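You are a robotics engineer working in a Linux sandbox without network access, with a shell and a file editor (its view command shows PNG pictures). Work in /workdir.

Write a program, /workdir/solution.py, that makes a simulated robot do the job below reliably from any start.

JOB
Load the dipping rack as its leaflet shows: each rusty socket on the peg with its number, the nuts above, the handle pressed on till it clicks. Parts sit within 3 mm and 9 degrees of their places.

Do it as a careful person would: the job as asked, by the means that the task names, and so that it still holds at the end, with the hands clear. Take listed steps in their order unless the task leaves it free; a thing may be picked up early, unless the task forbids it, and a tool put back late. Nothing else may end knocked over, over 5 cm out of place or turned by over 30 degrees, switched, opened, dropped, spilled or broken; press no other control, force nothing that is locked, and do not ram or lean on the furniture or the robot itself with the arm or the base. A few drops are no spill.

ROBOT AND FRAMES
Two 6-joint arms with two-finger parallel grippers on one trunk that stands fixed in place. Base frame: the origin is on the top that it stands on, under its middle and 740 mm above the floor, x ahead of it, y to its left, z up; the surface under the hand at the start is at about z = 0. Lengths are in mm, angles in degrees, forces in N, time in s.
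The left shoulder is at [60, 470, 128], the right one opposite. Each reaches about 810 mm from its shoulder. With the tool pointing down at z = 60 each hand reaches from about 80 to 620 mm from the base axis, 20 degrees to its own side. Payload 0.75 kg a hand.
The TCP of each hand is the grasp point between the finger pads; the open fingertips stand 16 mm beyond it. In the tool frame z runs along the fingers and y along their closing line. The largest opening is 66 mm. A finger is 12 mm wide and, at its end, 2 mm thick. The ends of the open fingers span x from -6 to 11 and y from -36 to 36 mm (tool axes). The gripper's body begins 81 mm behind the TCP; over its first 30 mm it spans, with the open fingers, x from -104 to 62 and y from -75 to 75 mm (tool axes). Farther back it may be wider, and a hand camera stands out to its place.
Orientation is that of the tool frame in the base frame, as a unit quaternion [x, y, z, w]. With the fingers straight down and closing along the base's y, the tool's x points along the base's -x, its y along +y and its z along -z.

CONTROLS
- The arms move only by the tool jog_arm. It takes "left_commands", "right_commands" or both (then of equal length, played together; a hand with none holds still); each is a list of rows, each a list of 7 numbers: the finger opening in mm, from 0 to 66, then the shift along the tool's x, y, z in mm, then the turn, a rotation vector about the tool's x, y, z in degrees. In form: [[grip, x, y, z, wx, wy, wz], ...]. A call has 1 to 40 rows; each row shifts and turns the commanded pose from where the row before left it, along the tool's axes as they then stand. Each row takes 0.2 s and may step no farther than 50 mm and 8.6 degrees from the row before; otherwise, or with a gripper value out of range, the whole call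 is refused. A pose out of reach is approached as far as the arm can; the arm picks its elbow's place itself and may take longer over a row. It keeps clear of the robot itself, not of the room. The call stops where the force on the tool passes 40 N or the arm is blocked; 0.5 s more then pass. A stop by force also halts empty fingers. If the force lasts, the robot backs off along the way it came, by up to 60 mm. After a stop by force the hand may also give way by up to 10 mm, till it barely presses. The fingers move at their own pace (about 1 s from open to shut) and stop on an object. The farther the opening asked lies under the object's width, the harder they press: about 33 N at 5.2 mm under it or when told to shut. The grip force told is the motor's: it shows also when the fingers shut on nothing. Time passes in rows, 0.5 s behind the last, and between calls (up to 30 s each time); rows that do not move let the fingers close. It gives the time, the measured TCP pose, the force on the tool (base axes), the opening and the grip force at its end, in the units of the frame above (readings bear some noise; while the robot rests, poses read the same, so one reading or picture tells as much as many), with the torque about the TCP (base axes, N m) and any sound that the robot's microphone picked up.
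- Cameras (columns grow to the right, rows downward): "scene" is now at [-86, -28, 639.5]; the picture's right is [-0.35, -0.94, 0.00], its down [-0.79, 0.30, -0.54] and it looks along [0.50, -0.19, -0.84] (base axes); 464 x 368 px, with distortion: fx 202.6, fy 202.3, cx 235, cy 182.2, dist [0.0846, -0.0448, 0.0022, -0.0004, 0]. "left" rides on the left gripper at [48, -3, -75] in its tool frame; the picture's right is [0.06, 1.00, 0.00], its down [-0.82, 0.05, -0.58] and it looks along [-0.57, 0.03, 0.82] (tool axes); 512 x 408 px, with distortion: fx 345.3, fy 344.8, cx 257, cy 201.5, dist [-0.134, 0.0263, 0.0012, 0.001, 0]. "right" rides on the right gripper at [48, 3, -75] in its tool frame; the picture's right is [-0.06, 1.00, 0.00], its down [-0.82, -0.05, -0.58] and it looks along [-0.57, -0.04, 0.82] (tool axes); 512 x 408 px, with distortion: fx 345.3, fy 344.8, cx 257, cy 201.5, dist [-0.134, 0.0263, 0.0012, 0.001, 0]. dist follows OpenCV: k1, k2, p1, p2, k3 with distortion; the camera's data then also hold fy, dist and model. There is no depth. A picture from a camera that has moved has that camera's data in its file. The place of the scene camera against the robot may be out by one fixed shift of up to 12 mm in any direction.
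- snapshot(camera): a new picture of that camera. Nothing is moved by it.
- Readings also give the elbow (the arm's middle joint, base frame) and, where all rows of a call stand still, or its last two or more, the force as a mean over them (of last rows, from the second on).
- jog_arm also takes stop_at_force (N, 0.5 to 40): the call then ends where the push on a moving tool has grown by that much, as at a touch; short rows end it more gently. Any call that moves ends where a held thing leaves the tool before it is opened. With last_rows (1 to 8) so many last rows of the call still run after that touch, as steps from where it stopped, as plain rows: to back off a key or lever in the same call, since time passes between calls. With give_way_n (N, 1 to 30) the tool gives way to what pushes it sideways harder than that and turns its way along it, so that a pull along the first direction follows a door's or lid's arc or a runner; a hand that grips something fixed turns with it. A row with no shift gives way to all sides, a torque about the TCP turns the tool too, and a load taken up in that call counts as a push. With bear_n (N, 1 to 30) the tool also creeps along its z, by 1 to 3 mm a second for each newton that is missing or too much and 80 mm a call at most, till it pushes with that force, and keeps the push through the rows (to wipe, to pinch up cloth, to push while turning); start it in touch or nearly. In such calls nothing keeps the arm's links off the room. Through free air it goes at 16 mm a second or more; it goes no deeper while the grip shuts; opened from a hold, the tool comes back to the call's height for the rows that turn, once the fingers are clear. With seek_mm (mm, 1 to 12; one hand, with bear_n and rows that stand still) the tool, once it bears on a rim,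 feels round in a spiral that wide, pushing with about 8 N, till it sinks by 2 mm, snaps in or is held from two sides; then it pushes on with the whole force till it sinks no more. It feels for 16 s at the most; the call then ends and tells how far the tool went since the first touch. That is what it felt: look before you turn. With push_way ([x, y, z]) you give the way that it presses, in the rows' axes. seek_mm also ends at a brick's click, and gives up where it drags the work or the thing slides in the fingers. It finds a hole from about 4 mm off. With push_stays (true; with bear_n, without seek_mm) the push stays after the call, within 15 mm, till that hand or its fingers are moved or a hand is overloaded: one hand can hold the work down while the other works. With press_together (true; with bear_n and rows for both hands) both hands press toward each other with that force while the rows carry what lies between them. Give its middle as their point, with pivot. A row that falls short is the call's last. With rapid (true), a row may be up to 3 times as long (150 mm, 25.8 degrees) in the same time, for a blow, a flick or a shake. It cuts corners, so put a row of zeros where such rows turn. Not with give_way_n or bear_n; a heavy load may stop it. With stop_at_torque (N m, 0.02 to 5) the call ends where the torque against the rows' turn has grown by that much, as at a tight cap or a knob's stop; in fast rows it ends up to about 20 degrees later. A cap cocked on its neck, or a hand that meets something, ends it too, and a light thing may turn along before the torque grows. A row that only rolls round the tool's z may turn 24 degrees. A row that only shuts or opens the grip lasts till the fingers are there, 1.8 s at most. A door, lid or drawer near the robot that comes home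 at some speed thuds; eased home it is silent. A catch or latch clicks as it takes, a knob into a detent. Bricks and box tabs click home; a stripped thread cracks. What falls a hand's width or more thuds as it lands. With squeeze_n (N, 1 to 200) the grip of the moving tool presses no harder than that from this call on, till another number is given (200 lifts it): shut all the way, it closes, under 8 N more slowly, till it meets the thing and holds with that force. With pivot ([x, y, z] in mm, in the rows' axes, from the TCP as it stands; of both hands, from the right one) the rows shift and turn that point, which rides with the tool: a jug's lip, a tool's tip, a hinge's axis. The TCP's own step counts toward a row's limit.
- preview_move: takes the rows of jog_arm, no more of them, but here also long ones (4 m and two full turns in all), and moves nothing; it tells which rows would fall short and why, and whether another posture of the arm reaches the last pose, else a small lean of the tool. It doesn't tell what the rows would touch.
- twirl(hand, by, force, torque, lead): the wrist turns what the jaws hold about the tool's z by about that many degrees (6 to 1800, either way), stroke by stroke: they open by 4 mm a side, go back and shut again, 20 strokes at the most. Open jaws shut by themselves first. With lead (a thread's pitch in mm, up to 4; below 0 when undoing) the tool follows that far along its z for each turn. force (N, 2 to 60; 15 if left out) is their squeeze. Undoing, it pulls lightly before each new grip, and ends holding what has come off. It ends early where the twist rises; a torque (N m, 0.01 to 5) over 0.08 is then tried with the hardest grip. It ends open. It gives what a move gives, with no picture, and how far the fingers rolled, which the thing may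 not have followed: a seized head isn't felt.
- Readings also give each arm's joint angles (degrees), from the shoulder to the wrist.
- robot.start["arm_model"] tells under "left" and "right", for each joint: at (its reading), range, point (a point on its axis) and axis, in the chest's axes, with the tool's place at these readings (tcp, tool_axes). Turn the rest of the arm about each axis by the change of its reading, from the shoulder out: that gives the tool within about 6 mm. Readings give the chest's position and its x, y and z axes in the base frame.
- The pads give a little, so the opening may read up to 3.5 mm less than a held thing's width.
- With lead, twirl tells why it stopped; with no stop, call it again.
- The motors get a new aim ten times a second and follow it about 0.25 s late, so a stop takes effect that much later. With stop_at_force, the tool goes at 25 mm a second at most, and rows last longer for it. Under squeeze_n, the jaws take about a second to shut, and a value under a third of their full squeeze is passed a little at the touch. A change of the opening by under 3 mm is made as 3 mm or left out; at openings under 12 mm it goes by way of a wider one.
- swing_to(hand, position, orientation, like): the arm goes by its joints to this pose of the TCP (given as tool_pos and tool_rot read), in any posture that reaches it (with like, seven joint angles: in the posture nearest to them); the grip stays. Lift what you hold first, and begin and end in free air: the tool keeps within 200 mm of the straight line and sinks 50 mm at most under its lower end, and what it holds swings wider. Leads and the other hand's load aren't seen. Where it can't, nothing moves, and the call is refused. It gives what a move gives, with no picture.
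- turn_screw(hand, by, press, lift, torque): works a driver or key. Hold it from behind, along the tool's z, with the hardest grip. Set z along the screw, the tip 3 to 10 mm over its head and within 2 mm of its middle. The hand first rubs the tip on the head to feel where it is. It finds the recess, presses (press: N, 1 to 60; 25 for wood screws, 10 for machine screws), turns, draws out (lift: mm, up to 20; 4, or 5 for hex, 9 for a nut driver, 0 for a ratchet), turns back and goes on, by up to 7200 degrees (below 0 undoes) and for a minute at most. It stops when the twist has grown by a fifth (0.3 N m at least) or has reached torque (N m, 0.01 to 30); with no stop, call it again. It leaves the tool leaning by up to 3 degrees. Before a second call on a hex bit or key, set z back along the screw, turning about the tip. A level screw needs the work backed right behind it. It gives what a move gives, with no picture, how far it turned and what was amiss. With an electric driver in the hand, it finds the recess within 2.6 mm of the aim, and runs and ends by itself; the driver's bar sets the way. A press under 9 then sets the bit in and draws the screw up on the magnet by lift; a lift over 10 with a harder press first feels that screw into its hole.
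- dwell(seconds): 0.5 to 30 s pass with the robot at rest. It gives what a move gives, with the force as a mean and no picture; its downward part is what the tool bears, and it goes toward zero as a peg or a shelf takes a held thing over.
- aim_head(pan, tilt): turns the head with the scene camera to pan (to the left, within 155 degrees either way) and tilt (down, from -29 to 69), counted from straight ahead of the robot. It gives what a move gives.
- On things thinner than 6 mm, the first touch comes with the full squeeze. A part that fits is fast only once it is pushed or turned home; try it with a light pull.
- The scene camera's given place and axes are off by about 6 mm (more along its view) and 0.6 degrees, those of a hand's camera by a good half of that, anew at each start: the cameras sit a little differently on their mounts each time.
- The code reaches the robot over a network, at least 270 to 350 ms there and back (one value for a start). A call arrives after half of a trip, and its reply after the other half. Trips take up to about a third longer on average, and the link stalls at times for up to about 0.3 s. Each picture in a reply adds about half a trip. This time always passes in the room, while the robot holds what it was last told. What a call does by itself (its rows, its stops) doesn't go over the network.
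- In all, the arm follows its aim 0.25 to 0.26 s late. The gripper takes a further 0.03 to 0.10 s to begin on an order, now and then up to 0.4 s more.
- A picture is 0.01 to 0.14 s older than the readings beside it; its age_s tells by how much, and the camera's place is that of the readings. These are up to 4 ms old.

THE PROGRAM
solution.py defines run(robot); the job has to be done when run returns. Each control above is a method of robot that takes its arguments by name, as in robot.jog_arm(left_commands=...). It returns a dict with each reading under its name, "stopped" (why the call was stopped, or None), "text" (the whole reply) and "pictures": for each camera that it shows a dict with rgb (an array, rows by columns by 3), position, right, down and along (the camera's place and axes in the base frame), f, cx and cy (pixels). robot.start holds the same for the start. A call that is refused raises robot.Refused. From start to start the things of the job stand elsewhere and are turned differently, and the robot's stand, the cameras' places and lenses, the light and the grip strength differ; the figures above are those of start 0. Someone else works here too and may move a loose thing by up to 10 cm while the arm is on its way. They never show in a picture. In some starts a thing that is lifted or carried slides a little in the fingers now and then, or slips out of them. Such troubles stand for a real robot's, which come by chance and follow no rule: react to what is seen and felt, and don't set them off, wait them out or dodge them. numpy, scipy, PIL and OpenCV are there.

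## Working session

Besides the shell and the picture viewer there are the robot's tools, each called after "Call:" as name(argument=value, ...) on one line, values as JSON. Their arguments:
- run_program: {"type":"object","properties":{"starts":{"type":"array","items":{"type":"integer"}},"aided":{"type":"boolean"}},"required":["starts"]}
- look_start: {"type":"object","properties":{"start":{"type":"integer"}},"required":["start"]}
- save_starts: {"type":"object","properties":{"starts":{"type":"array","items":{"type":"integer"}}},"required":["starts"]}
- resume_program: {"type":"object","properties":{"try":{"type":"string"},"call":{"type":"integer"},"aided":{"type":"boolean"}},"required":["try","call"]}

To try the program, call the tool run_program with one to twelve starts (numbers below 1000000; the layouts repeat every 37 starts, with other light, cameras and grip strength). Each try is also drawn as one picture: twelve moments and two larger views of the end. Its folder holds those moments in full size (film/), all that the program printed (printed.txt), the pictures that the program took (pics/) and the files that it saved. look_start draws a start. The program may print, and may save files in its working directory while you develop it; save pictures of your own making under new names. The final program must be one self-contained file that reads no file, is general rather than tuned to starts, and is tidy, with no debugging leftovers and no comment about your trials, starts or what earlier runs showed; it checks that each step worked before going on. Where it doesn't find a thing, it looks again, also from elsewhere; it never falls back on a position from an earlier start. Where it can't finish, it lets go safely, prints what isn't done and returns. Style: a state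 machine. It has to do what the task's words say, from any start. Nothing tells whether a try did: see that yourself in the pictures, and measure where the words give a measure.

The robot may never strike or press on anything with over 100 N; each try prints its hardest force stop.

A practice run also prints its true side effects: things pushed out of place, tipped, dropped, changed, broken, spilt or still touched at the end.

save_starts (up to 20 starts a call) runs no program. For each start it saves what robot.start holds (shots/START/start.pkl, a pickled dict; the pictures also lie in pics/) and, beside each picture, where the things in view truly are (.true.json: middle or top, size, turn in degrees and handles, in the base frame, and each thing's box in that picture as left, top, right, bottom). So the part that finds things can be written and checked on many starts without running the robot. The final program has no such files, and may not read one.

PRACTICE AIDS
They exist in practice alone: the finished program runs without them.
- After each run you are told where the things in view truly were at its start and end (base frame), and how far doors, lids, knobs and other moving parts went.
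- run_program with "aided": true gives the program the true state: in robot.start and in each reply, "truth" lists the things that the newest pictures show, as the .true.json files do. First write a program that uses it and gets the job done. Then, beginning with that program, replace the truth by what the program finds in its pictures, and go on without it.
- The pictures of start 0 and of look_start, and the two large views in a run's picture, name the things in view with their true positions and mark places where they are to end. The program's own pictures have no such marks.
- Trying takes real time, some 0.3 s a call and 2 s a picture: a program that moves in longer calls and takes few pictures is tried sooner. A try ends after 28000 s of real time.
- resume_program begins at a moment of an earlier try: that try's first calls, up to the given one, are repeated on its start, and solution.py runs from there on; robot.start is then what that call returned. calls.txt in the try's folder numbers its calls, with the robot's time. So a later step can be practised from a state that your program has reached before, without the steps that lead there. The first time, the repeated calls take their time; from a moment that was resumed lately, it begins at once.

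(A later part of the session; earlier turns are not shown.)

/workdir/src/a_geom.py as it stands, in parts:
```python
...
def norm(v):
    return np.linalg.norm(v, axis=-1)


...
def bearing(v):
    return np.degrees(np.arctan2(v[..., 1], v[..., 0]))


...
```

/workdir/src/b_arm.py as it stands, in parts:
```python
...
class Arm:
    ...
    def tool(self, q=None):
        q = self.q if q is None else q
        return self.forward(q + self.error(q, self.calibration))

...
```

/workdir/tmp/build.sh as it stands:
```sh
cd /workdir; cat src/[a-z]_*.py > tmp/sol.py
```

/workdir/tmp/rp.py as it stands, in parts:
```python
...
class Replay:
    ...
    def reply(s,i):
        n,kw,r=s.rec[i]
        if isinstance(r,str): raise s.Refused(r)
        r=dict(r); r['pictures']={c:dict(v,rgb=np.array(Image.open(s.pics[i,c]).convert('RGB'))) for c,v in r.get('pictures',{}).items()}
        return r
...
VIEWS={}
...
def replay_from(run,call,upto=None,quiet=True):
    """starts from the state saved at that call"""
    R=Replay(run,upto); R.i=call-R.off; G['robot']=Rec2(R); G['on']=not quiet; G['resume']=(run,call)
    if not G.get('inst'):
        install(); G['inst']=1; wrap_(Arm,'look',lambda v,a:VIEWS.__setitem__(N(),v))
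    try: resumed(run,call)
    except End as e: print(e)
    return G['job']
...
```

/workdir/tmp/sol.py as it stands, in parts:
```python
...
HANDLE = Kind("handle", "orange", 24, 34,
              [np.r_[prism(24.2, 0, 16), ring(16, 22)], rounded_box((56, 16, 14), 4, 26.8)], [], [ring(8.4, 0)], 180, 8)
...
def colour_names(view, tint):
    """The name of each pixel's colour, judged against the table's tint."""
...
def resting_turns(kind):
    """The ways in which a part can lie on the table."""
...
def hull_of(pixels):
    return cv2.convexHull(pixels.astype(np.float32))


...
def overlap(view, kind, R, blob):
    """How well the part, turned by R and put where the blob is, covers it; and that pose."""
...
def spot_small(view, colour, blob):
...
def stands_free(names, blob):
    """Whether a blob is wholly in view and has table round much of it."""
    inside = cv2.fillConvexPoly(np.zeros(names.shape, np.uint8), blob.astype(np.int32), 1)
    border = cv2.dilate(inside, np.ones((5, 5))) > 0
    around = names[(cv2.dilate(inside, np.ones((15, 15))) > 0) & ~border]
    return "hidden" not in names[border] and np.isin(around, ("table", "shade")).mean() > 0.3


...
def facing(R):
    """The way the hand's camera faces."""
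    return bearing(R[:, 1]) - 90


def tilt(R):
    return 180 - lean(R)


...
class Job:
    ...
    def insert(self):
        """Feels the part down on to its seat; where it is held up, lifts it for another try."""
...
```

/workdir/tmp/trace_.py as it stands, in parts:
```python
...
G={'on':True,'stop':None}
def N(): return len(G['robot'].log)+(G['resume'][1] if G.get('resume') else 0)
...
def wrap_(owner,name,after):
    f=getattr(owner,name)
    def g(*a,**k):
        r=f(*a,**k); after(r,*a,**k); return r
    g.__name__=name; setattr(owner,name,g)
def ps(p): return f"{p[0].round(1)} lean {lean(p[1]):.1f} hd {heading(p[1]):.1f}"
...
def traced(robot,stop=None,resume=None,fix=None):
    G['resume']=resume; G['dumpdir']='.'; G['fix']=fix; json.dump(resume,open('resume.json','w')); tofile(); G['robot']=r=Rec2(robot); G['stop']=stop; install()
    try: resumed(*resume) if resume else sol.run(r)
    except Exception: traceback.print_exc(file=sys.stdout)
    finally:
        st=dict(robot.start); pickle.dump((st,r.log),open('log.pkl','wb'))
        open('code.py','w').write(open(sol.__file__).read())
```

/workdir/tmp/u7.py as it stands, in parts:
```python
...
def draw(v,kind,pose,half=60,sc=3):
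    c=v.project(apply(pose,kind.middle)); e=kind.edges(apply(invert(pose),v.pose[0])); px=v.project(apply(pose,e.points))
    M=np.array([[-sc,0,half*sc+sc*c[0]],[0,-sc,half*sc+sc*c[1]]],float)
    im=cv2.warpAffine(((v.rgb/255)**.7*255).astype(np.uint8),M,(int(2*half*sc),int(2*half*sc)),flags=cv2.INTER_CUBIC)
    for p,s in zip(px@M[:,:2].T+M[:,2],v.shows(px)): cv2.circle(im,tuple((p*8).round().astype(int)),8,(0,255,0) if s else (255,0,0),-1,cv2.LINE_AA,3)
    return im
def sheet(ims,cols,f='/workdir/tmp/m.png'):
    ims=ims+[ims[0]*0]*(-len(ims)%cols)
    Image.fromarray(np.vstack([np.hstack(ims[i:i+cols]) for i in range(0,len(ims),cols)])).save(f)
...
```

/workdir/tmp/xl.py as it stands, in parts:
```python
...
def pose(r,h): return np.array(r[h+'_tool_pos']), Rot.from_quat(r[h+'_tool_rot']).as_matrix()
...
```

```bash
cd /workdir; cat > solution.py <<'E'
import sys; sys.path.insert(0,'/workdir/tmp')
from trace_ import *
def run(robot):
    traced(robot,stop=lambda job,s:job.setbacks>3)
E
bash tmp/build.sh; cat tmp/dev.py tmp/ed.py
```

```text
import sys,os,pickle,numpy as np
np.set_printoptions(precision=2,suppress=True,linewidth=170)
def startno(): return int(os.getcwd().split('start')[-1].split('_')[0])
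class Rec:
    """records all calls and replies"""
    def __init__(s,robot): s.__dict__.update(robot=robot,log=[],start=robot.start,Refused=robot.Refused)
    def __getattr__(s,n):
        def f(**kw):
            r=getattr(s.robot,n)(**kw); s.log.append((n,kw,r)); return r
        return f
def tofile():
    sys.stdout=open('out.txt','w',buffering=1)
import json,glob
from PIL import Image
def loadpic(path):
    d=json.load(open(path[:-4]+'.json')); d['rgb']=np.array(Image.open(path).convert('RGB')); return d
class Fake:
    def __init__(s,n): s.start=pickle.load(open(f'/workdir/shots/{n%37}/start.pkl','rb')); s.next=None
    def snapshot(s,camera): return {'pictures':{camera:s.next}}
def strip(log): return [(n,kw,{k:v for k,v in r.items() if k!='pictures'}) for n,kw,r in log]
import glob
def sub(a,b,n=1):
    hits=[f for f in sorted(glob.glob('/workdir/src/*.py')) if a in open(f).read()]
    assert len(hits)==1 or (n==0 and hits),(hits,a[:80])
    for f in hits:
        s=open(f).read(); assert n==0 or s.count(a)==n,(f,s.count(a),a[:80]); open(f,'w').write(s.replace(a,b))
def between(a,b,new):
    """replace from the start of a up to (not including) b"""
    hits=[f for f in sorted(glob.glob('/workdir/src/*.py')) if a in open(f).read()]
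    assert len(hits)==1,(hits,a)
    s=open(hits[0]).read(); assert s.count(a)==1; i=s.index(a); j=s.index(b,i+len(a)) if b else len(s); open(hits[0],'w').write(s[:i]+new+s[j:])
```

Call:
run_program(starts=[4,5,6])

```text
start 4: the program ran to its end; ended at 1158 s after 731 calls; force stops 0; side effects: none; picture: runs/017_start4/film.png
truly, at the start (base frame, mm): rusty size twelve socket middle [93.0, -17.0, 13.0], turned 59.0 degrees; rusty size fourteen socket middle [92.0, -138.0, 14.0], turned -31.0 degrees; rusty size seventeen socket middle [384.0, 263.0, 15.0], turned 59.0 degrees; rusty size nineteen socket middle [251.0, 265.0, 16.0], turned -96.0 degrees; rusty size twenty-two socket middle [345.0, 83.0, 17.0], turned 100.0 degrees; rusty size twenty-four socket middle [436.0, 83.0, 18.0], turned 81.0 degrees; long grey tube middle [138.0, 74.0, 22.0], turned -110.0 degrees; blue peg deck middle [423.0, -300.0, 13.0], turned -94.0 degrees; big rusty nut middle [300.0, -425.0, 7.0], turned -38.0 degrees; big rusty nut middle [182.0, -203.0, 7.0], turned -10.0 degrees; big rusty nut middle [246.0, -263.0, 7.0], turned -155.0 degrees; big rusty nut middle [405.0, 33.0, 7.0], turned 166.0 degrees; big rusty nut middle [284.0, -372.0, 7.0], turned 20.0 degrees; big rusty nut middle [414.0, -406.0, 7.0], turned 95.0 degrees; short black collar middle [221.0, 99.0, 7.0], turned -96.0 degrees; orange lifting handle middle [270.0, 191.0, 12.0], turned 161.0 degrees
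truly, at the end (base frame, mm): rusty size fourteen socket middle [279.0, -76.0, 25.0], turned -119.0 degrees; rusty size seventeen socket middle [279.0, -123.0, 26.0], turned -60.0 degrees; long grey tube middle [320.0, -100.0, 33.0], turned -149.0 degrees; blue peg deck middle [320.0, -100.0, 68.0], turned -89.0 degrees; big rusty nut middle [361.0, -123.0, 67.0], turned 153.0 degrees; big rusty nut middle [319.0, -51.0, 67.0], turned -149.0 degrees; big rusty nut middle [277.0, -76.0, 67.0], turned 149.0 degrees; big rusty nut middle [360.0, -75.0, 67.0], turned -89.0 degrees; orange lifting handle middle [156.0, -63.0, 17.0], turned 120.0 degrees; white rack base middle [320.0, -100.0, 53.0], turned -90.0 degrees; wing nut middle [265.0, 359.0, 9.0], turned -90.0 degrees; wing nut middle [265.0, 427.0, 9.0], turned -90.0 degrees; short silver collar middle [343.0, 440.0, 6.0], turned -90.0 degrees; grey middle plate middle [405.0, 371.0, 16.0], turned -90.0 degrees; wing nut middle [265.0, 495.0, 9.0], turned -90.0 degrees; short silver collar middle [343.0, 495.0, 6.0], turned -90.0 degrees

start 5: the program ran to its end; ended at 1224 s after 774 calls; force stops 0; side effects: none; picture: runs/017_start5/film.png
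truly, at the start (base frame, mm): rusty size twelve socket middle [152.0, 17.0, 13.0], turned 13.0 degrees; rusty size fourteen socket middle [186.0, 113.0, 14.0], turned -152.0 degrees; rusty size seventeen socket middle [94.0, 80.0, 15.0], turned 49.0 degrees; rusty size nineteen socket middle [291.0, 245.0, 16.0], turned -141.0 degrees; rusty size twenty-two socket middle [259.0, 300.0, 17.0], turned 96.0 degrees; rusty size twenty-four socket middle [283.0, 107.0, 18.0], turned 36.0 degrees; long grey tube middle [441.0, -42.0, 22.0], turned 175.0 degrees; blue peg deck middle [529.0, -394.0, 13.0], turned 60.0 degrees; big rusty nut middle [297.0, -485.0, 7.0], turned -86.0 degrees; big rusty nut middle [383.0, -290.0, 7.0], turned 174.0 degrees; big rusty nut middle [322.0, -316.0, 7.0], turned 155.0 degrees; big rusty nut middle [403.0, -348.0, 7.0], turned 78.0 degrees; big rusty nut middle [480.0, -158.0, 7.0], turned -96.0 degrees; big rusty nut middle [91.0, -280.0, 7.0], turned 44.0 degrees; short black collar middle [338.0, 68.0, 7.0], turned 18.0 degrees; orange lifting handle middle [444.0, 65.0, 12.0], turned -53.0 degrees
truly, at the end (base frame, mm): rusty size seventeen socket middle [278.0, -124.0, 26.0], turned -60.0 degrees; rusty size nineteen socket middle [320.0, -148.0, 27.0], turned 179.0 degrees; rusty size twenty-four socket middle [362.0, -76.0, 29.0], turned 119.0 degrees; blue peg deck middle [320.0, -100.0, 68.0], turned 89.0 degrees; big rusty nut middle [321.0, -52.0, 67.0], turned 89.0 degrees; big rusty nut middle [279.0, -75.0, 67.0], turned 147.0 degrees; big rusty nut middle [278.0, -123.0, 67.0], turned 88.0 degrees; big rusty nut middle [362.0, -76.0, 67.0], turned 29.0 degrees; big rusty nut middle [319.0, -148.0, 67.0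], turned 30.0 degrees; orange lifting handle middle [320.0, -100.0, 111.0], turned -90.0 degrees; wing nut middle [265.0, 359.0, 9.0], turned -90.0 degrees; wing nut middle [265.0, 427.0, 9.0], turned -90.0 degrees; short silver collar middle [343.0, 440.0, 6.0], turned -90.0 degrees; grey middle plate middle [405.0, 371.0, 16.0], turned -90.0 degrees; wing nut middle [265.0, 495.0, 9.0], turned -90.0 degrees; short silver collar middle [343.0, 495.0, 6.0], turned -90.0 degrees

start 6: the program ran to its end; ended at 1055 s after 669 calls; force stops 0; side effects: none; picture: runs/017_start6/film.png
truly, at the start (base frame, mm): rusty size twelve socket middle [420.0, -84.0, 13.0], turned 124.0 degrees; rusty size fourteen socket middle [72.0, -237.0, 14.0], turned 125.0 degrees; rusty size seventeen socket middle [163.0, -4.0, 15.0], turned -161.0 degrees; rusty size nineteen socket middle [131.0, -134.0, 16.0], turned -90.0 degrees; rusty size twenty-two socket middle [449.0, -278.0, 17.0], turned 4.0 degrees; rusty size twenty-four socket middle [212.0, 90.0, 18.0], turned 75.0 degrees; long grey tube middle [322.0, 50.0, 22.0], turned 153.0 degrees; blue peg deck middle [348.0, -407.0, 13.0], turned -89.0 degrees; big rusty nut middle [222.0, -555.0, 7.0], turned 119.0 degrees; big rusty nut middle [222.0, -463.0, 7.0], turned -88.0 degrees; big rusty nut middle [528.0, -432.0, 7.0], turned -36.0 degrees; big rusty nut middle [226.0, 4.0, 7.0], turned 172.0 degrees; big rusty nut middle [404.0, -511.0, 7.0], turned 166.0 degrees; big rusty nut middle [479.0, -188.0, 7.0], turned 172.0 degrees; short black collar middle [339.0, -52.0, 7.0], turned -85.0 degrees; orange lifting handle middle [419.0, 73.0, 12.0], turned -16.0 degrees
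truly, at the end (base frame, mm): rusty size fourteen socket middle [278.0, -176.0, 25.0], turned -120.0 degrees; rusty size seventeen socket middle [279.0, -224.0, 26.0], turned 120.0 degrees; rusty size nineteen socket middle [320.0, -248.0, 27.0], turned -91.0 degrees; blue peg deck middle [320.0, -200.0, 68.0], turned -30.0 degrees; big rusty nut middle [279.0, -176.0, 67.0], turned -91.0 degrees; big rusty nut middle [320.0, -248.0, 67.0], turned 90.0 degrees; big rusty nut middle [320.0, -152.0, 67.0], turned 29.0 degrees; big rusty nut middle [278.0, -223.0, 67.0], turned -150.0 degrees; big rusty nut middle [361.0, -176.0, 67.0], turned -30.0 degrees; short black collar middle [320.0, -200.0, 87.0], turned -104.0 degrees; orange lifting handle middle [320.0, -200.0, 111.0], turned 90.0 degrees; wing nut middle [265.0, 395.0, 9.0], turned -90.0 degrees; short silver collar middle [343.0, 395.0, 6.0], turned -90.0 degrees; short silver collar middle [343.0, 340.0, 6.0], turned -90.0 degrees; wing nut middle [265.0, 327.0, 9.0], turned -90.0 degrees; wing nut middle [265.0, 259.0, 9.0], turned -90.0 degrees
```

```bash
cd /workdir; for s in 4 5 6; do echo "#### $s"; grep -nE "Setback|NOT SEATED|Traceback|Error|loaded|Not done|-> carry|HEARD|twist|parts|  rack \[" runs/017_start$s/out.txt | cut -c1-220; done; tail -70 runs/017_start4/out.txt
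```

```text
#### 4
3:[32]   rack [318.3 -97.5  11. ] lean 0.0 hd 1.0 [24, 12, 14, 17, 19, 22] 15 [array([ 0.6,  0.1, -0.2, -0. , -0.4,  0.3]), array([-2.4, -0.3, -0.2,  4.1,  3.5,  1.8])]
5:[65]   parts 16 ['collar', 'deck', 'handle', 'nut', 'nut', 'nut', 'nut', 'nut', 'nut', 'socket 12', 'socket 14', 'socket 17', 'socket 19', 'socket 22', 'socket 24', 'tube']
31:Setback: the socket 24 is not where it was
326:[628]   twist True 1.1
373:Setback: the handle is not where it was
380:Setback: the handle is not where it was
387:Setback: the handle is not where it was
394:Setback: the handle is not where it was
#### 5
3:[32]   rack [318.  -97.8  10.9] lean 0.0 hd 0.6 [24, 12, 14, 17, 19, 22] 15 [array([ 0.9,  0.2, -0.2, -1. , -0.3,  1.4]), array([ 0.3,  0.1, -0.2, -1.8,  1.7,  1.3])]
5:[65]   parts 15 ['collar', 'deck', 'handle', 'nut', 'nut', 'nut', 'nut', 'nut', 'nut', 'socket 12', 'socket 17', 'socket 19', 'socket 22', 'socket 24', 'tube']
70:[197]   -> carry [ 2.9  2.5 23.9] [array([1.49, 1.84, 0.  ])]
316:[617]   twist True 2.5
331:[632]   twist True 5.4
346:[647]   twist True -1.1
416:[771]   HEARD snap
419:The rack is loaded.
#### 6
3:[32]   rack [ 318.5 -198.6   10.9] lean 0.0 hd 0.0 [24, 12, 14, 17, 19, 22] 15 [array([-0.7, -0.4,  0.5,  1.9, -0.4, -4.2]), array([-0.4, -0.2,  0.1,  0.8,  0.8,  1.4])]
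5:[65]   parts 16 ['collar', 'deck', 'handle', 'nut', 'nut', 'nut', 'nut', 'nut', 'nut', 'socket 12', 'socket 14', 'socket 17', 'socket 19', 'socket 22', 'socket 24', 'tube']
228:Setback: the nut is not where it was
295:[537]   twist True 5.7
311:[554]   twist True 5.8
326:[570]   twist True -0.2
374:[664]   HEARD snap
384:The rack is loaded.
[628]   twist True 1.1
[628] == inspect collar t 988.9 cpu 47
[631]   at [215.9  99.4  -0.4] lean 0.0 hd -1.5
[631] == plan collar t 992.0 cpu 48
[631]    carry right facing 73 tilt 12 lean 0
[631] == pick collar t 992.0 cpu 48
[640]   centre miss [-0.3 -0.8  0.6 -0.3  0.  -0.2]
[641]   gap 22.4
[643]   held m 0.85 d [-0.1 -0.5 -0.1] turn [ 0.1 -0.9  0.4]
[643] == carry collar t 1016.5 cpu 49
[646]   held m 0.84 d [-0.1 -0.1  0.3] turn [-0.4 -0.1  1.7]
[646]   rack m 0.96 s 0.37 d [ 0.1 -0.7  0.2] 0.2
[646] == insert collar t 1021.5 cpu 49
[651]   centre miss [-0.1  0.4  0.3  0.1  0.2 -0.1]
[659]   creep False miss [0.1 0.6 1.3] F 8.5/1.5
[659]   -> release [ 0.1  0.6 -0.2] []
[659] == release collar t 1035.9 cpu 49
[659]   play 16
[662] == verify collar t 1041.7 cpu 49
[663]   rack m 0.95 s 0.49 d [-0.2 -0.3  0.1] -0.5
[663]   seated m 0.80 s 0.84 [-0.3  0.1 -0.4] lean 3.8 hd -0.7
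[663] == inspect handle t 1041.7 cpu 49
[666]   at [259.9 175.5  14.4] lean 102.9 hd 161.5
[666] == plan handle t 1045.6 cpu 49
[666]    set_down left facing -109 tilt 0 lean 103
[666] == pick handle t 1045.6 cpu 50
[675]   centre miss [ 0.3 -0.1 -0.5  0.  -0.1 -0.2]
[676]   gap 54.9
[678]   held m 0.88 d [-0.5  1.4  0.4] turn [-0.1  2.9  0.4]
[678] == set_down handle t 1045.6 cpu 50
[680]   held m 0.86 d [-0. -0. -0.] turn [-0.   0.5  0. ]
[689] == inspect handle t 1045.6 cpu 50
[692]   at [163.2 -73.6  13.2] lean 103.1 hd -165.5
[692] == plan handle t 1090.5 cpu 50
[692]    set_down right facing -256 tilt 40 lean 0
[692] == pick handle t 1090.5 cpu 50
[701]   centre miss [ 0.8 -0.5  0.3  0.1  0.1  0.1]
[702]   gap 54.9
[704]   held m 0.75 d [-0.4 -0.5  0.5] turn [ 0.3 -2.5  0.3]
[704] == set_down handle t 1108.1 cpu 51
[706]   held m 0.73 d [ 0.   0.  -0.1] turn [ 0.4 -0.2 -0.1]
[712]   creep False miss [-1.   1.7  2.3] F 11.0/1.4
[715] == inspect handle t 1130.0 cpu 51
[717]   at [154.7 -60.9  -2.2] lean 0.1 hd 120.8
[717] == plan handle t 1134.6 cpu 52
[717]    carry right facing -239 tilt 0 lean 0
[717] == pick handle t 1134.6 cpu 52
Setback: the handle is not where it was
[719] == recover handle t 1137.7 cpu 52
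[719] == inspect handle t 1137.7 cpu 52
[721]   at [153.4 -61.5  -2.2] lean 0.1 hd 121.9
[721] == plan handle t 1140.4 cpu 52
[721]    carry right facing -238 tilt 0 lean 0
[721] == pick handle t 1140.4 cpu 52
Setback: the handle is not where it was
[723] == recover handle t 1143.2 cpu 52
[723] == inspect handle t 1143.2 cpu 52
[725]   at [155.4 -61.4  -2.3] lean 0.1 hd 121.2
[725] == plan handle t 1147.4 cpu 52
[725]    carry right facing -239 tilt 0 lean 0
[725] == pick handle t 1147.4 cpu 52
Setback: the handle is not where it was
[727] == recover handle t 1151.5 cpu 53
[727] == inspect handle t 1151.5 cpu 53
[729]   at [154.9 -61.2  -2.2] lean 0.1 hd 120.8
[729] == plan handle t 1154.6 cpu 53
[729]    carry right facing -239 tilt 0 lean 0
[729] == pick handle t 1154.6 cpu 53
Setback: the handle is not where it was
[731] == recover handle t 1157.8 cpu 53
```

View /workdir/runs/017_start4/film.png

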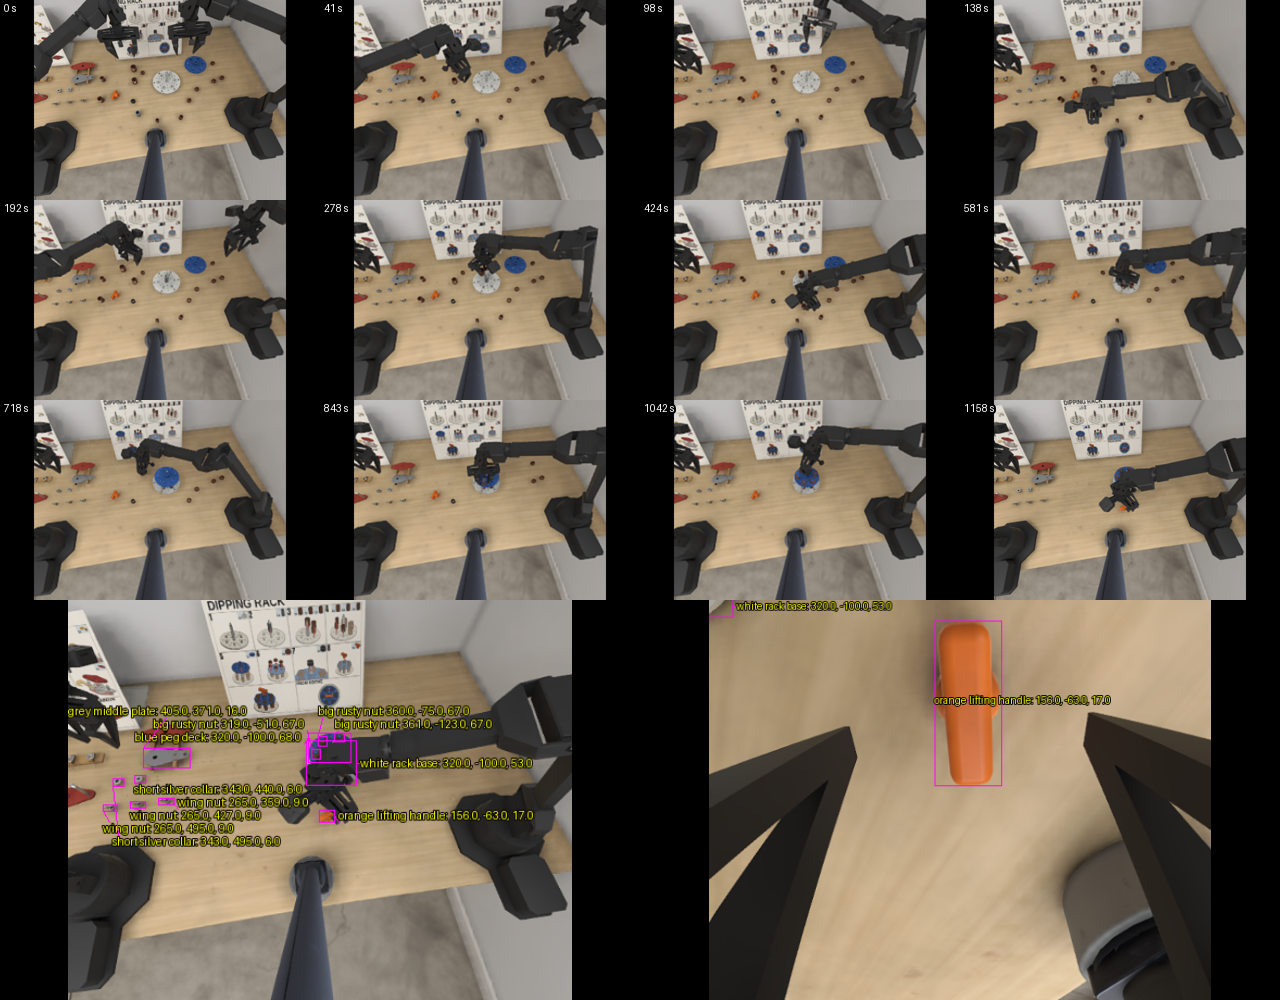

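```bash
cd /workdir/tmp; cat u7.py | head -60; ls ../runs/017_start4/st | sort -n | tr '\n' ' '; sed -n 310,350p ../runs/017_start5/out.txt; sed -n 292,330p ../runs/017_start6/out.txt
```

```text
from dev import *
from sol import *
NAMES={'twelve':12,'fourteen':14,'seventeen':17,'nineteen':19,'twenty-two':22,'twenty-four':24}
def kindof(name):
    w=name.split()
    if w[-1]=='socket': return [k for k in SOCKETS if k.number==NAMES[w[2]]][0]
    return {'tube':TUBE,'deck':DECK,'nut':NUT,'collar':COLLAR,'handle':HANDLE}.get(w[-1])
def draw(v,kind,pose,half=60,sc=3):
    c=v.project(apply(pose,kind.middle)); e=kind.edges(apply(invert(pose),v.pose[0])); px=v.project(apply(pose,e.points))
    M=np.array([[-sc,0,half*sc+sc*c[0]],[0,-sc,half*sc+sc*c[1]]],float)
    im=cv2.warpAffine(((v.rgb/255)**.7*255).astype(np.uint8),M,(int(2*half*sc),int(2*half*sc)),flags=cv2.INTER_CUBIC)
    for p,s in zip(px@M[:,:2].T+M[:,2],v.shows(px)): cv2.circle(im,tuple((p*8).round().astype(int)),8,(0,255,0) if s else (255,0,0),-1,cv2.LINE_AA,3)
    return im
def sheet(ims,cols,f='/workdir/tmp/m.png'):
    ims=ims+[ims[0]*0]*(-len(ims)%cols)
    Image.fromarray(np.vstack([np.hstack(ims[i:i+cols]) for i in range(0,len(ims),cols)])).save(f)
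if __name__=='__main__':
  ims=[]
  for n in (0,3):
    V,rp=pickle.load(open(f'/workdir/runs/009_start{n}/views.pkl','rb'))
    for v in V:
        if not v.truth: continue
        k=kindof(v.truth['name'])
        if k in (HANDLE,None): continue
        v.hidden[3:-3,3:-3]=0; v.hide_fingers(v.gap)
        c=np.array(v.truth['centre'])*[1,1,0]
        best=None
        for yaw in ((0,20,40) if k.period else (0,)):
            f=fit_edges([v],k.edges,GREY,(c,rz(yaw)),[10,10,.01,.01,.01,20],(12,8,5,3,2,2))
            if best is None or f.match>best.match: best=f
        f=fit_edges([v],k.edges,GREY,best.pose,[10,10,10,.01,.01,20],(2,2))
        print(n,v.side,k.name,best.pose[0]-c,round(wrap(heading(best.pose[1])-v.truth['yaw'],60),1),round(best.match,2),'z',f.pose[0][2].round(2),round(f.match,2))
        ims.append(draw(v,k,best.pose,60,2))
  sheet(ims,7)
65.pkl 113.pkl 118.pkl 120.pkl 180.pkl 217.pkl 273.pkl 332.pkl 366.pkl 398.pkl 433.pkl 474.pkl 504.pkl 534.pkl 565.pkl 597.pkl 628.pkl 663.pkl 719.pkl 723.pkl 727.pkl [615]   rack m 0.44 s 0.48 d [-2.9 -2.1  0.7] 0.4
[615]   rack m 0.41 s 0.49 d [-1.2 -1.   0.5] 2.1
[617]   rack m 0.85 s 0.52 d [-0.7  1.2 -0.5] 0.1
[617]   rack m 0.64 s 0.25 d [ 0.1 -0.4  0.9] -2.6
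[617]   rack m 0.68 s 0.26 d [ 0.1 -0.4  0.9] -2.5
[617]   rack m 0.62 s 0.28 d [ 0.1 -0.3  0.9] -2.5
[617]   twist True 2.5
[618]   play 12
[624]   centre miss [-0.5  0.1  0.7  0.1 -0.2 -0. ]
[625]   gap 22.9
[626]   centre miss [0.5 0.3 0.1 0.  0.1 0.1]
[626] == release nut t 992.4 cpu 46
[626]   play 12
[629] == verify nut t 998.5 cpu 46
[630]   rack m 0.86 s 0.48 d [ 1.  -1.3  0.5] 5.8
[630]   seated m 0.91 s 1.00 [ 0.4 -0.3  0.1] lean 0.3 hd -1.7
[630] == align  t 998.5 cpu 46
[632]   rack m 0.71 s 0.46 d [ 1.4 -0.1  0.3] -0.1
[632]   rack m 0.79 s 0.30 d [-0.2 -0.1  0.3] -5.5
[632]   rack m 0.81 s 0.31 d [-0.2 -0.1  0.3] -5.4
[632]   rack m 0.79 s 0.33 d [-0.2 -0.   0.3] -5.4
[632]   twist True 5.4
[633]   play 12
[639]   centre miss [-0.5  0.1  0.  -0.  -0.1 -0.1]
[640]   gap 22.9
[641]   centre miss [-0.3  0.4  0.6  0.2 -0.1  0.2]
[641] == release nut t 1017.5 cpu 47
[641]   play 14
[644] == verify nut t 1024.2 cpu 47
[645]   rack m 0.88 s 0.46 d [-1.6  0.2 -0.4] 0.1
[645]   seated m 0.90 s 1.00 [ 0.6 -0.1  0.3] lean 0.4 hd -0.9
[645] == align  t 1024.2 cpu 47
[647]   rack m 0.81 s 0.50 d [1.6 0.3 0.1] -0.2
[647]   rack m 0.77 s 0.29 d [-0.1 -0.2  0.6] 0.9
[647]   rack m 0.76 s 0.29 d [-0.1 -0.2  0.6] 1.0
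[647]   rack m 0.81 s 0.31 d [-0.1 -0.2  0.6] 1.1
[647]   twist True -1.1
[647] == inspect collar t 1028.1 cpu 48
[650]   at [335.   69.7  -0.4] lean 0.0 hd 0.3
[650] == plan collar t 1031.3 cpu 48
[650]    carry right facing 60 tilt 12 lean 0
[537]   rack m 0.91 s 0.28 d [-0.1 -0.2  0.4] -5.7
[537]   rack m 0.91 s 0.30 d [-0.1 -0.2  0.4] -5.7
[537]   rack m 0.13 s 0.29 d [ 0.  -0.   0.6] 7.8
[537]   twist True 5.7
[538]   play 12
[545]   centre miss [ 0.1  0.5  0.6 -0.3 -0.   0.3]
[546]   gap 23.2
[548]   centre miss [-0.  -0.5 -0.1  0.1 -0.1 -0.4]
[548] == release nut t 867.2 cpu 39
[548]   play 12
[551] == verify nut t 872.8 cpu 39
[552]   rack m 0.40 s 0.47 d [-0.2 -0.5  0.1] 1.0
[552]   rack m 0.94 s 0.46 d [-0.2 -0.5  0.1] 6.5
[552]   seated m 0.92 s 1.00 [ 0.8  0.  -0.2] lean 0.2 hd 0.7
[552] == align  t 872.8 cpu 39
[554]   rack m 0.88 s 0.47 d [ 0.3  0.4 -0.1] 0.1
[554]   rack m 0.91 s 0.28 d [-0.1 -0.2  0.4] -5.9
[554]   rack m 0.91 s 0.30 d [-0.  -0.2  0.4] -5.8
[554]   rack m 0.11 s 0.30 d [ 0.  -0.   0.6] 4.3
[554]   twist True 5.8
[555]   play 12
[561]   centre miss [-0.   0.  -0.6 -0.3  0.1 -0.1]
[562]   gap 23.2
[564]   centre miss [-0.3 -0.3  0.2  0.2 -0.2 -0.3]
[564] == release nut t 894.9 cpu 40
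[564]   play 12
[567] == verify nut t 900.5 cpu 40
[568]   rack m 0.89 s 0.46 d [-0.6 -0.5  0.1] 0.5
[568]   seated m 0.93 s 1.00 [ 0.6 -0.4 -0. ] lean 0.5 hd -0.2
[568] == align  t 900.5 cpu 40
[570]   rack m 0.81 s 0.46 d [ 0.  -0.6 -0.8] -0.1
[570]   rack m 0.93 s 0.30 d [-0.3  0.1  0.9] 0.2
[570]   rack m 0.93 s 0.30 d [-0.3  0.   0.9] 0.2
[570]   rack m 0.93 s 0.31 d [-0.3  0.   0.9] 0.2
[570]   twist True -0.2
[570] == inspect collar t 904.5 cpu 40
[572]   at [337.9 -50.8  -0.6] lean 0.0 hd -0.4
[572] == plan collar t 908.0 cpu 41
[572]    carry right facing 60 tilt 0 lean 0
```

```bash
cd /workdir/tmp; cat > w1.py <<'E'
from rp import *
import sys
run,call,a,b=sys.argv[1],int(sys.argv[2]),int(sys.argv[3]),int(sys.argv[4])
def snd(r,arm,aims):
    if a<=N()<=b:
        rk=G['job'].rack; p,R=arm.tool(); pa,Ra=arm.tool(arm.aim); d=p-rk.pose[0]
        print(N(),'rows',len(aims),'r %.1f az %.1f z %.1f'%(norm(d[:2]),bearing(d),d[2]),'facing %.1f tilt %.1f'%(facing(R),tilt(R)),'aim-p',(pa-p).round(1),'lag',(arm.aim-arm.q).round(2),'F',arm.force,'gap',arm.gap,'t',arm.reply['clock'])
wrap_(Arm,'send',snd)
replay_from(run,call,b+1,quiet=False)
E
ls ../runs/017_start6/st | sort -n | tr '\n' ' '; python w1.py 017_start6 $(ls ../runs/017_start6/st | sed s/.pkl// | sort -n | awk '$1<530' | tail -1) 520 569 | cut -c1-230
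```

```text
65.pkl 109.pkl 139.pkl 171.pkl 202.pkl 233.pkl 266.pkl 299.pkl 338.pkl 372.pkl 402.pkl 432.pkl 436.pkl 468.pkl 501.pkl 570.pkl 606.pkl 668.pkl [501] == inspect nut t 786.9 cpu 1
[503]   at [ 220.2 -553.8   -0. ] lean 0.0 hd 59.4
[503] == plan nut t 794.2 cpu 1
[503]    carry right facing -31 tilt 0 lean 0
[503] == pick nut t 794.2 cpu 1
[513]   centre miss [-0.4 -0.1 -0.  -0.   0.1 -0.2]
[514]   gap 23.2
[516]   held m 0.95 d [-0.3 -0.1  0.8] turn [ 0.  -0.4  0.1]
[516] == carry nut t 814.8 cpu 1
[519]   held m 0.90 d [ 0.  -0.  -0.2] turn [-0.1  0.  -0. ]
[519]   rack m 0.90 s 0.42 d [-0.1  0.1  0.6] 0.0
[519] == insert nut t 824.0 cpu 1
520 rows 1 r 45.0 az -26.5 z 90.4 facing -174.1 tilt 0.7 aim-p [-2.8  3.5 -4.5] lag [ 0.27  0.27  0.57  0.84 -0.96  0.07] F [0.3 0.3 2.1] gap 23.2 t 825.7
521 rows 1 r 45.2 az -26.3 z 84.5 facing -174.1 tilt 0.4 aim-p [-2.6  3.8 -2.7] lag [ 0.38  0.06  0.47  0.64 -0.9   0.24] F [-2.  -0.9  0.6] gap 23.2 t 826.7
522 rows 1 r 47.3 az -26.8 z 84.2 facing -174.6 tilt 0.4 aim-p [-3.   4.2 -2.4] lag [ 0.46  0.05  0.42  0.63 -0.8   0.1 ] F [ 0.2 -0.2  1.2] gap 23.2 t 827.8
523 rows 1 r 47.3 az -26.8 z 84.1 facing -174.6 tilt 0.4 aim-p [-3.1  4.9  2.4] lag [ 0.55 -0.63  0.41  0.63 -0.78  0.1 ] F [2.1 1.7 0. ] gap 23.2 t 828.9
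524 rows 1 r 46.0 az -26.4 z 84.1 facing -174.4 tilt 0.5 aim-p [-3.   5.3  3. ] lag [ 0.63 -0.74  0.42  0.55 -0.88  0.19] F [ 1.1  1.1 -0.5] gap 23.2 t 829.9
[524]   centre miss [ 0.  -0.3 -2.2  0.1  0.4 -0.1]
525 rows 1 r 45.3 az -24.9 z 83.6 facing -174.1 tilt 0.7 aim-p [-3.8  3.5  0.9] lag [ 0.64 -0.72  0.84  0.23 -1.06  0.28] F [3.7 2.4 1.3] gap 23.2 t 831.0
526 rows 2 r 45.6 az -25.6 z 80.4 facing -173.9 tilt 0.8 aim-p [-4.1  2.8 -3.8] lag [ 0.53  0.21  0.5   0.38 -0.46  0.21] F [1.7 0.7 2. ] gap 23.2 t 832.3
527 rows 1 r 45.5 az -25.9 z 77.8 facing -173.8 tilt 0.4 aim-p [-3.6  2.2 -3.3] lag [ 0.35  0.12  0.52  0.52 -0.47  0.19] F [-0.4 -0.5  0.8] gap 23.2 t 833.4
528 rows 2 r 46.2 az -25.9 z 72.6 facing -173.7 tilt 0.3 aim-p [-4.   2.2 -4.4] lag [ 0.42  0.12  0.76  0.45 -0.81  0.44] F [1.2 0.  2. ] gap 23.2 t 834.6
529 rows 1 r 46.2 az -27.2 z 70.5 facing -174.5 tilt 0.3 aim-p [-3.8  2.9 -3.5] lag [ 0.47  0.11  0.6   0.45 -0.72  0.57] F [0.6 0.2 1.5] gap 23.2 t 835.7
530 rows 1 r 45.8 az -26.6 z 68.1 facing -174.9 tilt 0.1 aim-p [-4.4  4.1 -3.5] lag [ 0.66  0.02  0.73  0.47 -1.01  0.13] F [ 1.2 -0.6  2.3] gap 23.2 t 836.9
531 rows 1 r 46.1 az -25.1 z 66.6 facing -174.2 tilt 0.6 aim-p [-4.9  3.3 -4.2] lag [ 0.56 -0.    0.91  0.61 -1.08 -0.06] F [ 0.7  0.8 10.4] gap 23.2 t 838.0
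[531]   creep False miss [0.6 0.6 0.8] F 10.4/1.9
[531]   -> release [ 0.6  0.6 -0.7] []
[531] == release nut t 838.0 cpu 2
[531]   play 12
532 rows 2 r 45.8 az -25.5 z 65.9 facing -173.9 tilt 0.6 aim-p [-4.5  3.5 -3.5] lag [ 0.54  0.01  0.74  0.62 -0.91  0.26] F [ 0.2 -0.3  2.7] gap 36.1 t 839.5
533 rows 8 r 45.2 az -23.6 z 119.5 facing -174.4 tilt 0.2 aim-p [-1.9  4.3  9.1] lag [ 0.32 -1.35  0.03  0.72 -0.49  0.17] F [ 0.3  0.5 -2.9] gap 36.1 t 842.0
534 rows 2 r 45.4 az -22.7 z 121.2 facing -174.4 tilt 0.3 aim-p [-2.3  3.7  7.4] lag [ 0.3  -1.28  0.28  0.7  -0.65  0.16] F [-0.2 -1.6 -1.8] gap 66.1 t 843.6
[534] == verify nut t 843.6 cpu 2
[535]   rack m 0.91 s 0.77 d [-0.3 -0.  -0.3] 0.2
[535]   seated m 0.91 s 1.00 [-0.6 -0.1 -0.2] lean 0.8 hd 0.2
[535] == align  t 843.6 cpu 2
536 rows 16 r 141.1 az -116.1 z 125.0 facing 66.5 tilt 20.9 aim-p [-3.5  2.6 -2. ] lag [ 0.75 -0.55  0.93  0.46 -0.96  1.11] F [3.6 2.3 1. ] gap 66.1 t 848.3
[537]   rack m 0.89 s 0.47 d [ 0.1 -0.  -0.3] -0.0
[537]   rack m 0.91 s 0.28 d [-0.1 -0.2  0.4] -5.7
[537]   rack m 0.91 s 0.30 d [-0.1 -0.2  0.4] -5.7
[537]   rack m 0.13 s 0.29 d [ 0.  -0.   0.6] 7.8
[537]   twist True 5.7
538 rows 15 r 50.2 az -21.3 z 116.3 facing 5.5 tilt 0.1 aim-p [-4.6  2.6 -5.4] lag [ 0.55  0.01  1.07  0.33 -1.01  0.53] F [ 0.1 -0.2  1.5] gap 66.1 t 853.3
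[538]   play 12
539 rows 2 r 49.7 az -22.0 z 113.5 facing 5.6 tilt 0.4 aim-p [-4.   3.  -2.6] lag [ 0.56 -0.27  0.9   0.29 -0.97  0.66] F [-1.9 -1.4 -0.5] gap 36.1 t 855.1
540 rows 5 r 49.7 az -23.6 z 95.4 facing 6.4 tilt 0.4 aim-p [-4.5  4.1 -4.4] lag [ 0.62  0.01  0.87  0.54 -1.13  0.24] F [0.1 0.4 1.9] gap 36.1 t 856.9
541 rows 2 r 49.5 az -21.0 z 87.9 facing 6.1 tilt 0.2 aim-p [-3.9  2.7 -4.5] lag [ 0.43  0.06  0.86  0.51 -0.99 -0.18] F [0.8 0.7 2.6] gap 36.1 t 858.3
542 rows 2 r 49.1 az -21.7 z 81.0 facing 6.3 tilt 0.3 aim-p [-2.8  1.6 -5.3] lag [ 0.16  0.31  0.66  0.6  -0.79 -0.1 ] F [ 1.  -0.5  1.6] gap 36.1 t 859.6
543 rows 2 r 51.1 az -23.6 z 71.7 facing 6.3 tilt 0.3 aim-p [-2.8  2.7 -4.6] lag [ 0.3   0.32  0.51  0.59 -0.8   0.23] F [0.  0.9 1.7] gap 36.1 t 860.8
544 rows 1 r 51.9 az -22.5 z 68.6 facing 6.2 tilt 0.3 aim-p [-3.3  2.7 -4.2] lag [ 0.34  0.12  0.72  0.6  -0.98  0.25] F [-0.1  0.7  2.6] gap 36.1 t 861.9
545 rows 1 r 50.5 az -21.7 z 66.9 facing 6.2 tilt 0.3 aim-p [-4.4  3.3 -4.8] lag [ 0.51 -0.02  1.04  0.6  -1.36  0.01] F [0.9 0.8 2.8] gap 36.1 t 863.0
[545]   centre miss [ 0.1  0.5  0.6 -0.3 -0.   0.3]
546 rows 2 r 50.5 az -21.9 z 66.0 facing 6.6 tilt 0.3 aim-p [-4.3  3.4 -3.9] lag [ 0.51 -0.07  0.92  0.6  -1.19  0.35] F [1.6 0.9 4.2] gap 23.2 t 864.4
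[546]   gap 23.2
547 rows 3 r 50.6 az -27.3 z 65.4 facing -0.3 tilt 0.4 aim-p [-3.7  1.5 -0.5] lag [ 0.33 -0.46  0.78  0.39 -0.63  0.25] F [4.8 4.4 4.8] gap 23.2 t 866.0
548 rows 1 r 50.9 az -29.1 z 65.9 facing -0.3 tilt 0.2 aim-p [-1.4  4.4 -1.4] lag [ 0.36  0.26 -0.07  0.6  -0.44  0.21] F [-3.5 -2.9  0.7] gap 23.2 t 867.2
[548]   centre miss [-0.  -0.5 -0.1  0.1 -0.1 -0.4]
[548] == release nut t 867.2 cpu 2
[548]   play 12
549 rows 2 r 51.9 az -29.9 z 66.1 facing -0.3 tilt 0.5 aim-p [-2.   5.5 -1.6] lag [ 0.53  0.12  0.17  0.61 -0.86  0.37] F [-3.7 -4.1  2.3] gap 36.1 t 868.7
550 rows 8 r 50.7 az -30.4 z 118.3 facing -0.1 tilt 1.1 aim-p [-1.1  6.   8.8] lag [ 0.54 -1.2  -0.13  0.49 -0.7   0.49] F [ 1.   0.5 -2.7] gap 36.1 t 871.1
551 rows 2 r 50.7 az -29.5 z 120.8 facing -0.1 tilt 1.0 aim-p [-1.5  5.3  6.3] lag [ 0.51 -1.1   0.24  0.47 -1.    0.47] F [-0.4  0.1 -2.4] gap 66.1 t 872.8
[551] == verify nut t 872.8 cpu 2
[552]   rack m 0.40 s 0.47 d [-0.2 -0.5  0.1] 1.0
[552]   rack m 0.94 s 0.46 d [-0.2 -0.5  0.1] 6.5
[552]   seated m 0.92 s 1.00 [ 0.8  0.  -0.2] lean 0.2 hd 0.7
[552] == align  t 872.8 cpu 2
553 rows 16 r 142.9 az -116.3 z 120.7 facing 65.9 tilt 19.8 aim-p [-2.7  2.4 -5.7] lag [ 0.61  0.34  0.97  0.53 -1.16  0.3 ] F [0.3 0.4 3.3] gap 66.1 t 877.7
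[554]   rack m 0.88 s 0.47 d [ 0.3  0.4 -0.1] 0.1
[554]   rack m 0.91 s 0.28 d [-0.1 -0.2  0.4] -5.9
[554]   rack m 0.91 s 0.30 d [-0.  -0.2  0.4] -5.8
[554]   rack m 0.11 s 0.30 d [ 0.  -0.   0.6] 4.3
[554]   twist True 5.8
555 rows 15 r 50.9 az -23.1 z 115.7 facing 5.8 tilt 0.2 aim-p [-4.2  4.6 -6.4] lag [ 0.7   0.35  0.81  0.42 -1.1   0.43] F [0.6 0.5 2.3] gap 66.1 t 882.5
[555]   play 12
556 rows 2 r 50.8 az -23.4 z 112.7 facing 5.8 tilt 0.4 aim-p [-4.   4.8 -3.4] lag [ 0.69  0.03  0.65  0.46 -0.95  0.4 ] F [-2.6 -1.4 -0.8] gap 36.1 t 884.1
557 rows 5 r 49.8 az -21.6 z 94.0 facing 6.2 tilt 0.4 aim-p [-3.9  3.6 -4. ] lag [ 0.47 -0.01  0.83  0.62 -1.08  0.09] F [0.3 1.4 2.1] gap 36.1 t 886.0
558 rows 2 r 49.0 az -22.6 z 83.7 facing 6.1 tilt 0.2 aim-p [-3.   3.9 -4.5] lag [ 0.44  0.31  0.49  0.6  -0.89 -0.01] F [0.4 0.1 2.7] gap 36.1 t 887.2
559 rows 2 r 50.7 az -22.0 z 72.8 facing 6.2 tilt 0.1 aim-p [-3.3  3.7 -4.8] lag [ 0.46  0.35  0.5   0.55 -0.87  0.27] F [-0.1  0.6  2.6] gap 36.1 t 888.5
560 rows 1 r 50.5 az -22.2 z 69.9 facing 6.1 tilt 0.1 aim-p [-3.3  3.7 -5.1] lag [ 0.46  0.43  0.46  0.56 -0.81  0.24] F [-0.1  0.3  2.1] gap 36.1 t 889.6
561 rows 1 r 50.6 az -22.2 z 65.8 facing 6.0 tilt 0.3 aim-p [-3.3  3.6 -4.5] lag [ 0.44  0.24  0.61  0.6  -1.02  0.07] F [-1.8 -2.4  3.5] gap 35.7 t 890.7
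[561]   centre miss [-0.   0.  -0.6 -0.3  0.1 -0.1]
562 rows 2 r 51.0 az -22.5 z 65.7 facing 6.0 tilt 0.3 aim-p [-3.6  4.  -4.4] lag [ 0.54  0.18  0.67  0.53 -1.11  0.22] F [-1.  -0.8  4.5] gap 23.2 t 892.3
[562]   gap 23.2
563 rows 3 r 50.5 az -26.5 z 66.1 facing -0.7 tilt 0.1 aim-p [-2.9  2.6  4.9] lag [ 0.33 -1.21  0.72  0.52 -0.72  0.27] F [ 3.3  2.6 -2.1] gap 23.2 t 893.8
564 rows 1 r 50.7 az -29.1 z 65.9 facing -0.9 tilt 0.1 aim-p [-2.7  2.9  5.1] lag [ 0.34 -0.98  0.34  0.53 -0.24  0.18] F [ 4.3  5.1 -1. ] gap 23.2 t 894.9
[564]   centre miss [-0.3 -0.3  0.2  0.2 -0.2 -0.3]
[564] == release nut t 894.9 cpu 3
[564]   play 12
565 rows 2 r 50.6 az -31.0 z 66.1 facing -0.9 tilt 0.5 aim-p [-1.8  4.2  4.9] lag [ 0.36 -0.93  0.31  0.63 -0.66  0.16] F [ 0.7  0.3 -2.2] gap 36.1 t 896.4
566 rows 8 r 50.5 az -28.5 z 123.6 facing -0.7 tilt 0.3 aim-p [-1.8  3.5  8.9] lag [ 0.36 -1.37  0.1   0.4  -0.47  0.41] F [ 0.3  1.3 -2.9] gap 36.1 t 898.9
567 rows 2 r 51.2 az -28.5 z 125.2 facing -0.8 tilt 0.3 aim-p [-2.4  3.8  7.3] lag [ 0.38 -1.35  0.38  0.57 -0.77  0.28] F [ 2.1  1.4 -3.2] gap 66.1 t 900.5
[567] == verify nut t 900.5 cpu 3
[568]   rack m 0.89 s 0.46 d [-0.6 -0.5  0.1] 0.5
[568]   seated m 0.93 s 1.00 [ 0.6 -0.4 -0. ] lean 0.5 hd -0.2
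[568] == align  t 900.5 cpu 3
569 rows 11 r 143.5 az 178.7 z 117.6 facing -0.0 tilt 19.5 aim-p [-3.   2.8 -3.4] lag [ 0.51  0.51  0.11  0.18 -0.67  0.53] F [-0.3  0.7  1.7] gap 66.1 t 904.5
[570]   rack m 0.81 s 0.46 d [ 0.  -0.6 -0.8] -0.1
[570]   rack m 0.93 s 0.30 d [-0.3  0.1  0.9] 0.2
[570]   rack m 0.93 s 0.30 d [-0.3  0.   0.9] 0.2
[570]   rack m 0.93 s 0.31 d [-0.3  0.   0.9] 0.2
[570]   twist True -0.2
[570] == inspect collar t 904.5 cpu 3
end at 570 jog_arm
```

```bash
cd /workdir/tmp; cat > w2.py <<'E'
from rp import *
from u7 import draw,sheet
job=replay_from('017_start4',663,720)
ims=[]
for c in (717,719):
    v=VIEWS[c]; names=colour_names(v,job.right.tint)
    mask=cv2.morphologyEx((names=='orange').astype(np.uint8), cv2.MORPH_OPEN, np.ones((3, 3)));mask = cv2.morphologyEx(mask, cv2.MORPH_CLOSE, np.ones((5, 5)))
    for o in cv2.findContours(mask, cv2.RETR_EXTERNAL, cv2.CHAIN_APPROX_SIMPLE)[0]:
        blob=hull_of(o[:,0])
        if cv2.contourArea(blob)<120: continue
        print(c,cv2.contourArea(blob),stands_free(names,blob),[ (round(overlap(v,HANDLE,R,blob)[0],2)) for R in resting_turns(HANDLE)[:18]])
        for k,f in spot_small(v,'orange',blob):
            print(ps(f.pose),f.match,f.seen); ims.append(draw(v,k,f.pose,100,2.5))
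sheet(ims,3)
E
python w2.py
```

```text
Setback: the handle is not where it was
end at 720 snapshot
717 4025.0 True [0.48, 0.45, 0.43, 0.42, 0.41, 0.41, 0.41, 0.44, 0.48, 0.56, 0.68, 0.82, 0.91, 0.83, 0.73, 0.65, 0.57, 0.52]
[154.7 -60.9  -2.2] lean 0.1 hd 120.8 0.9426675212739398 1.0
719 8580.0 False [0.33, 0.31, 0.3, 0.3, 0.3, 0.31, 0.33, 0.35, 0.4, 0.48, 0.6, 0.75, 0.91, 0.79, 0.64, 0.51, 0.42, 0.36]
```

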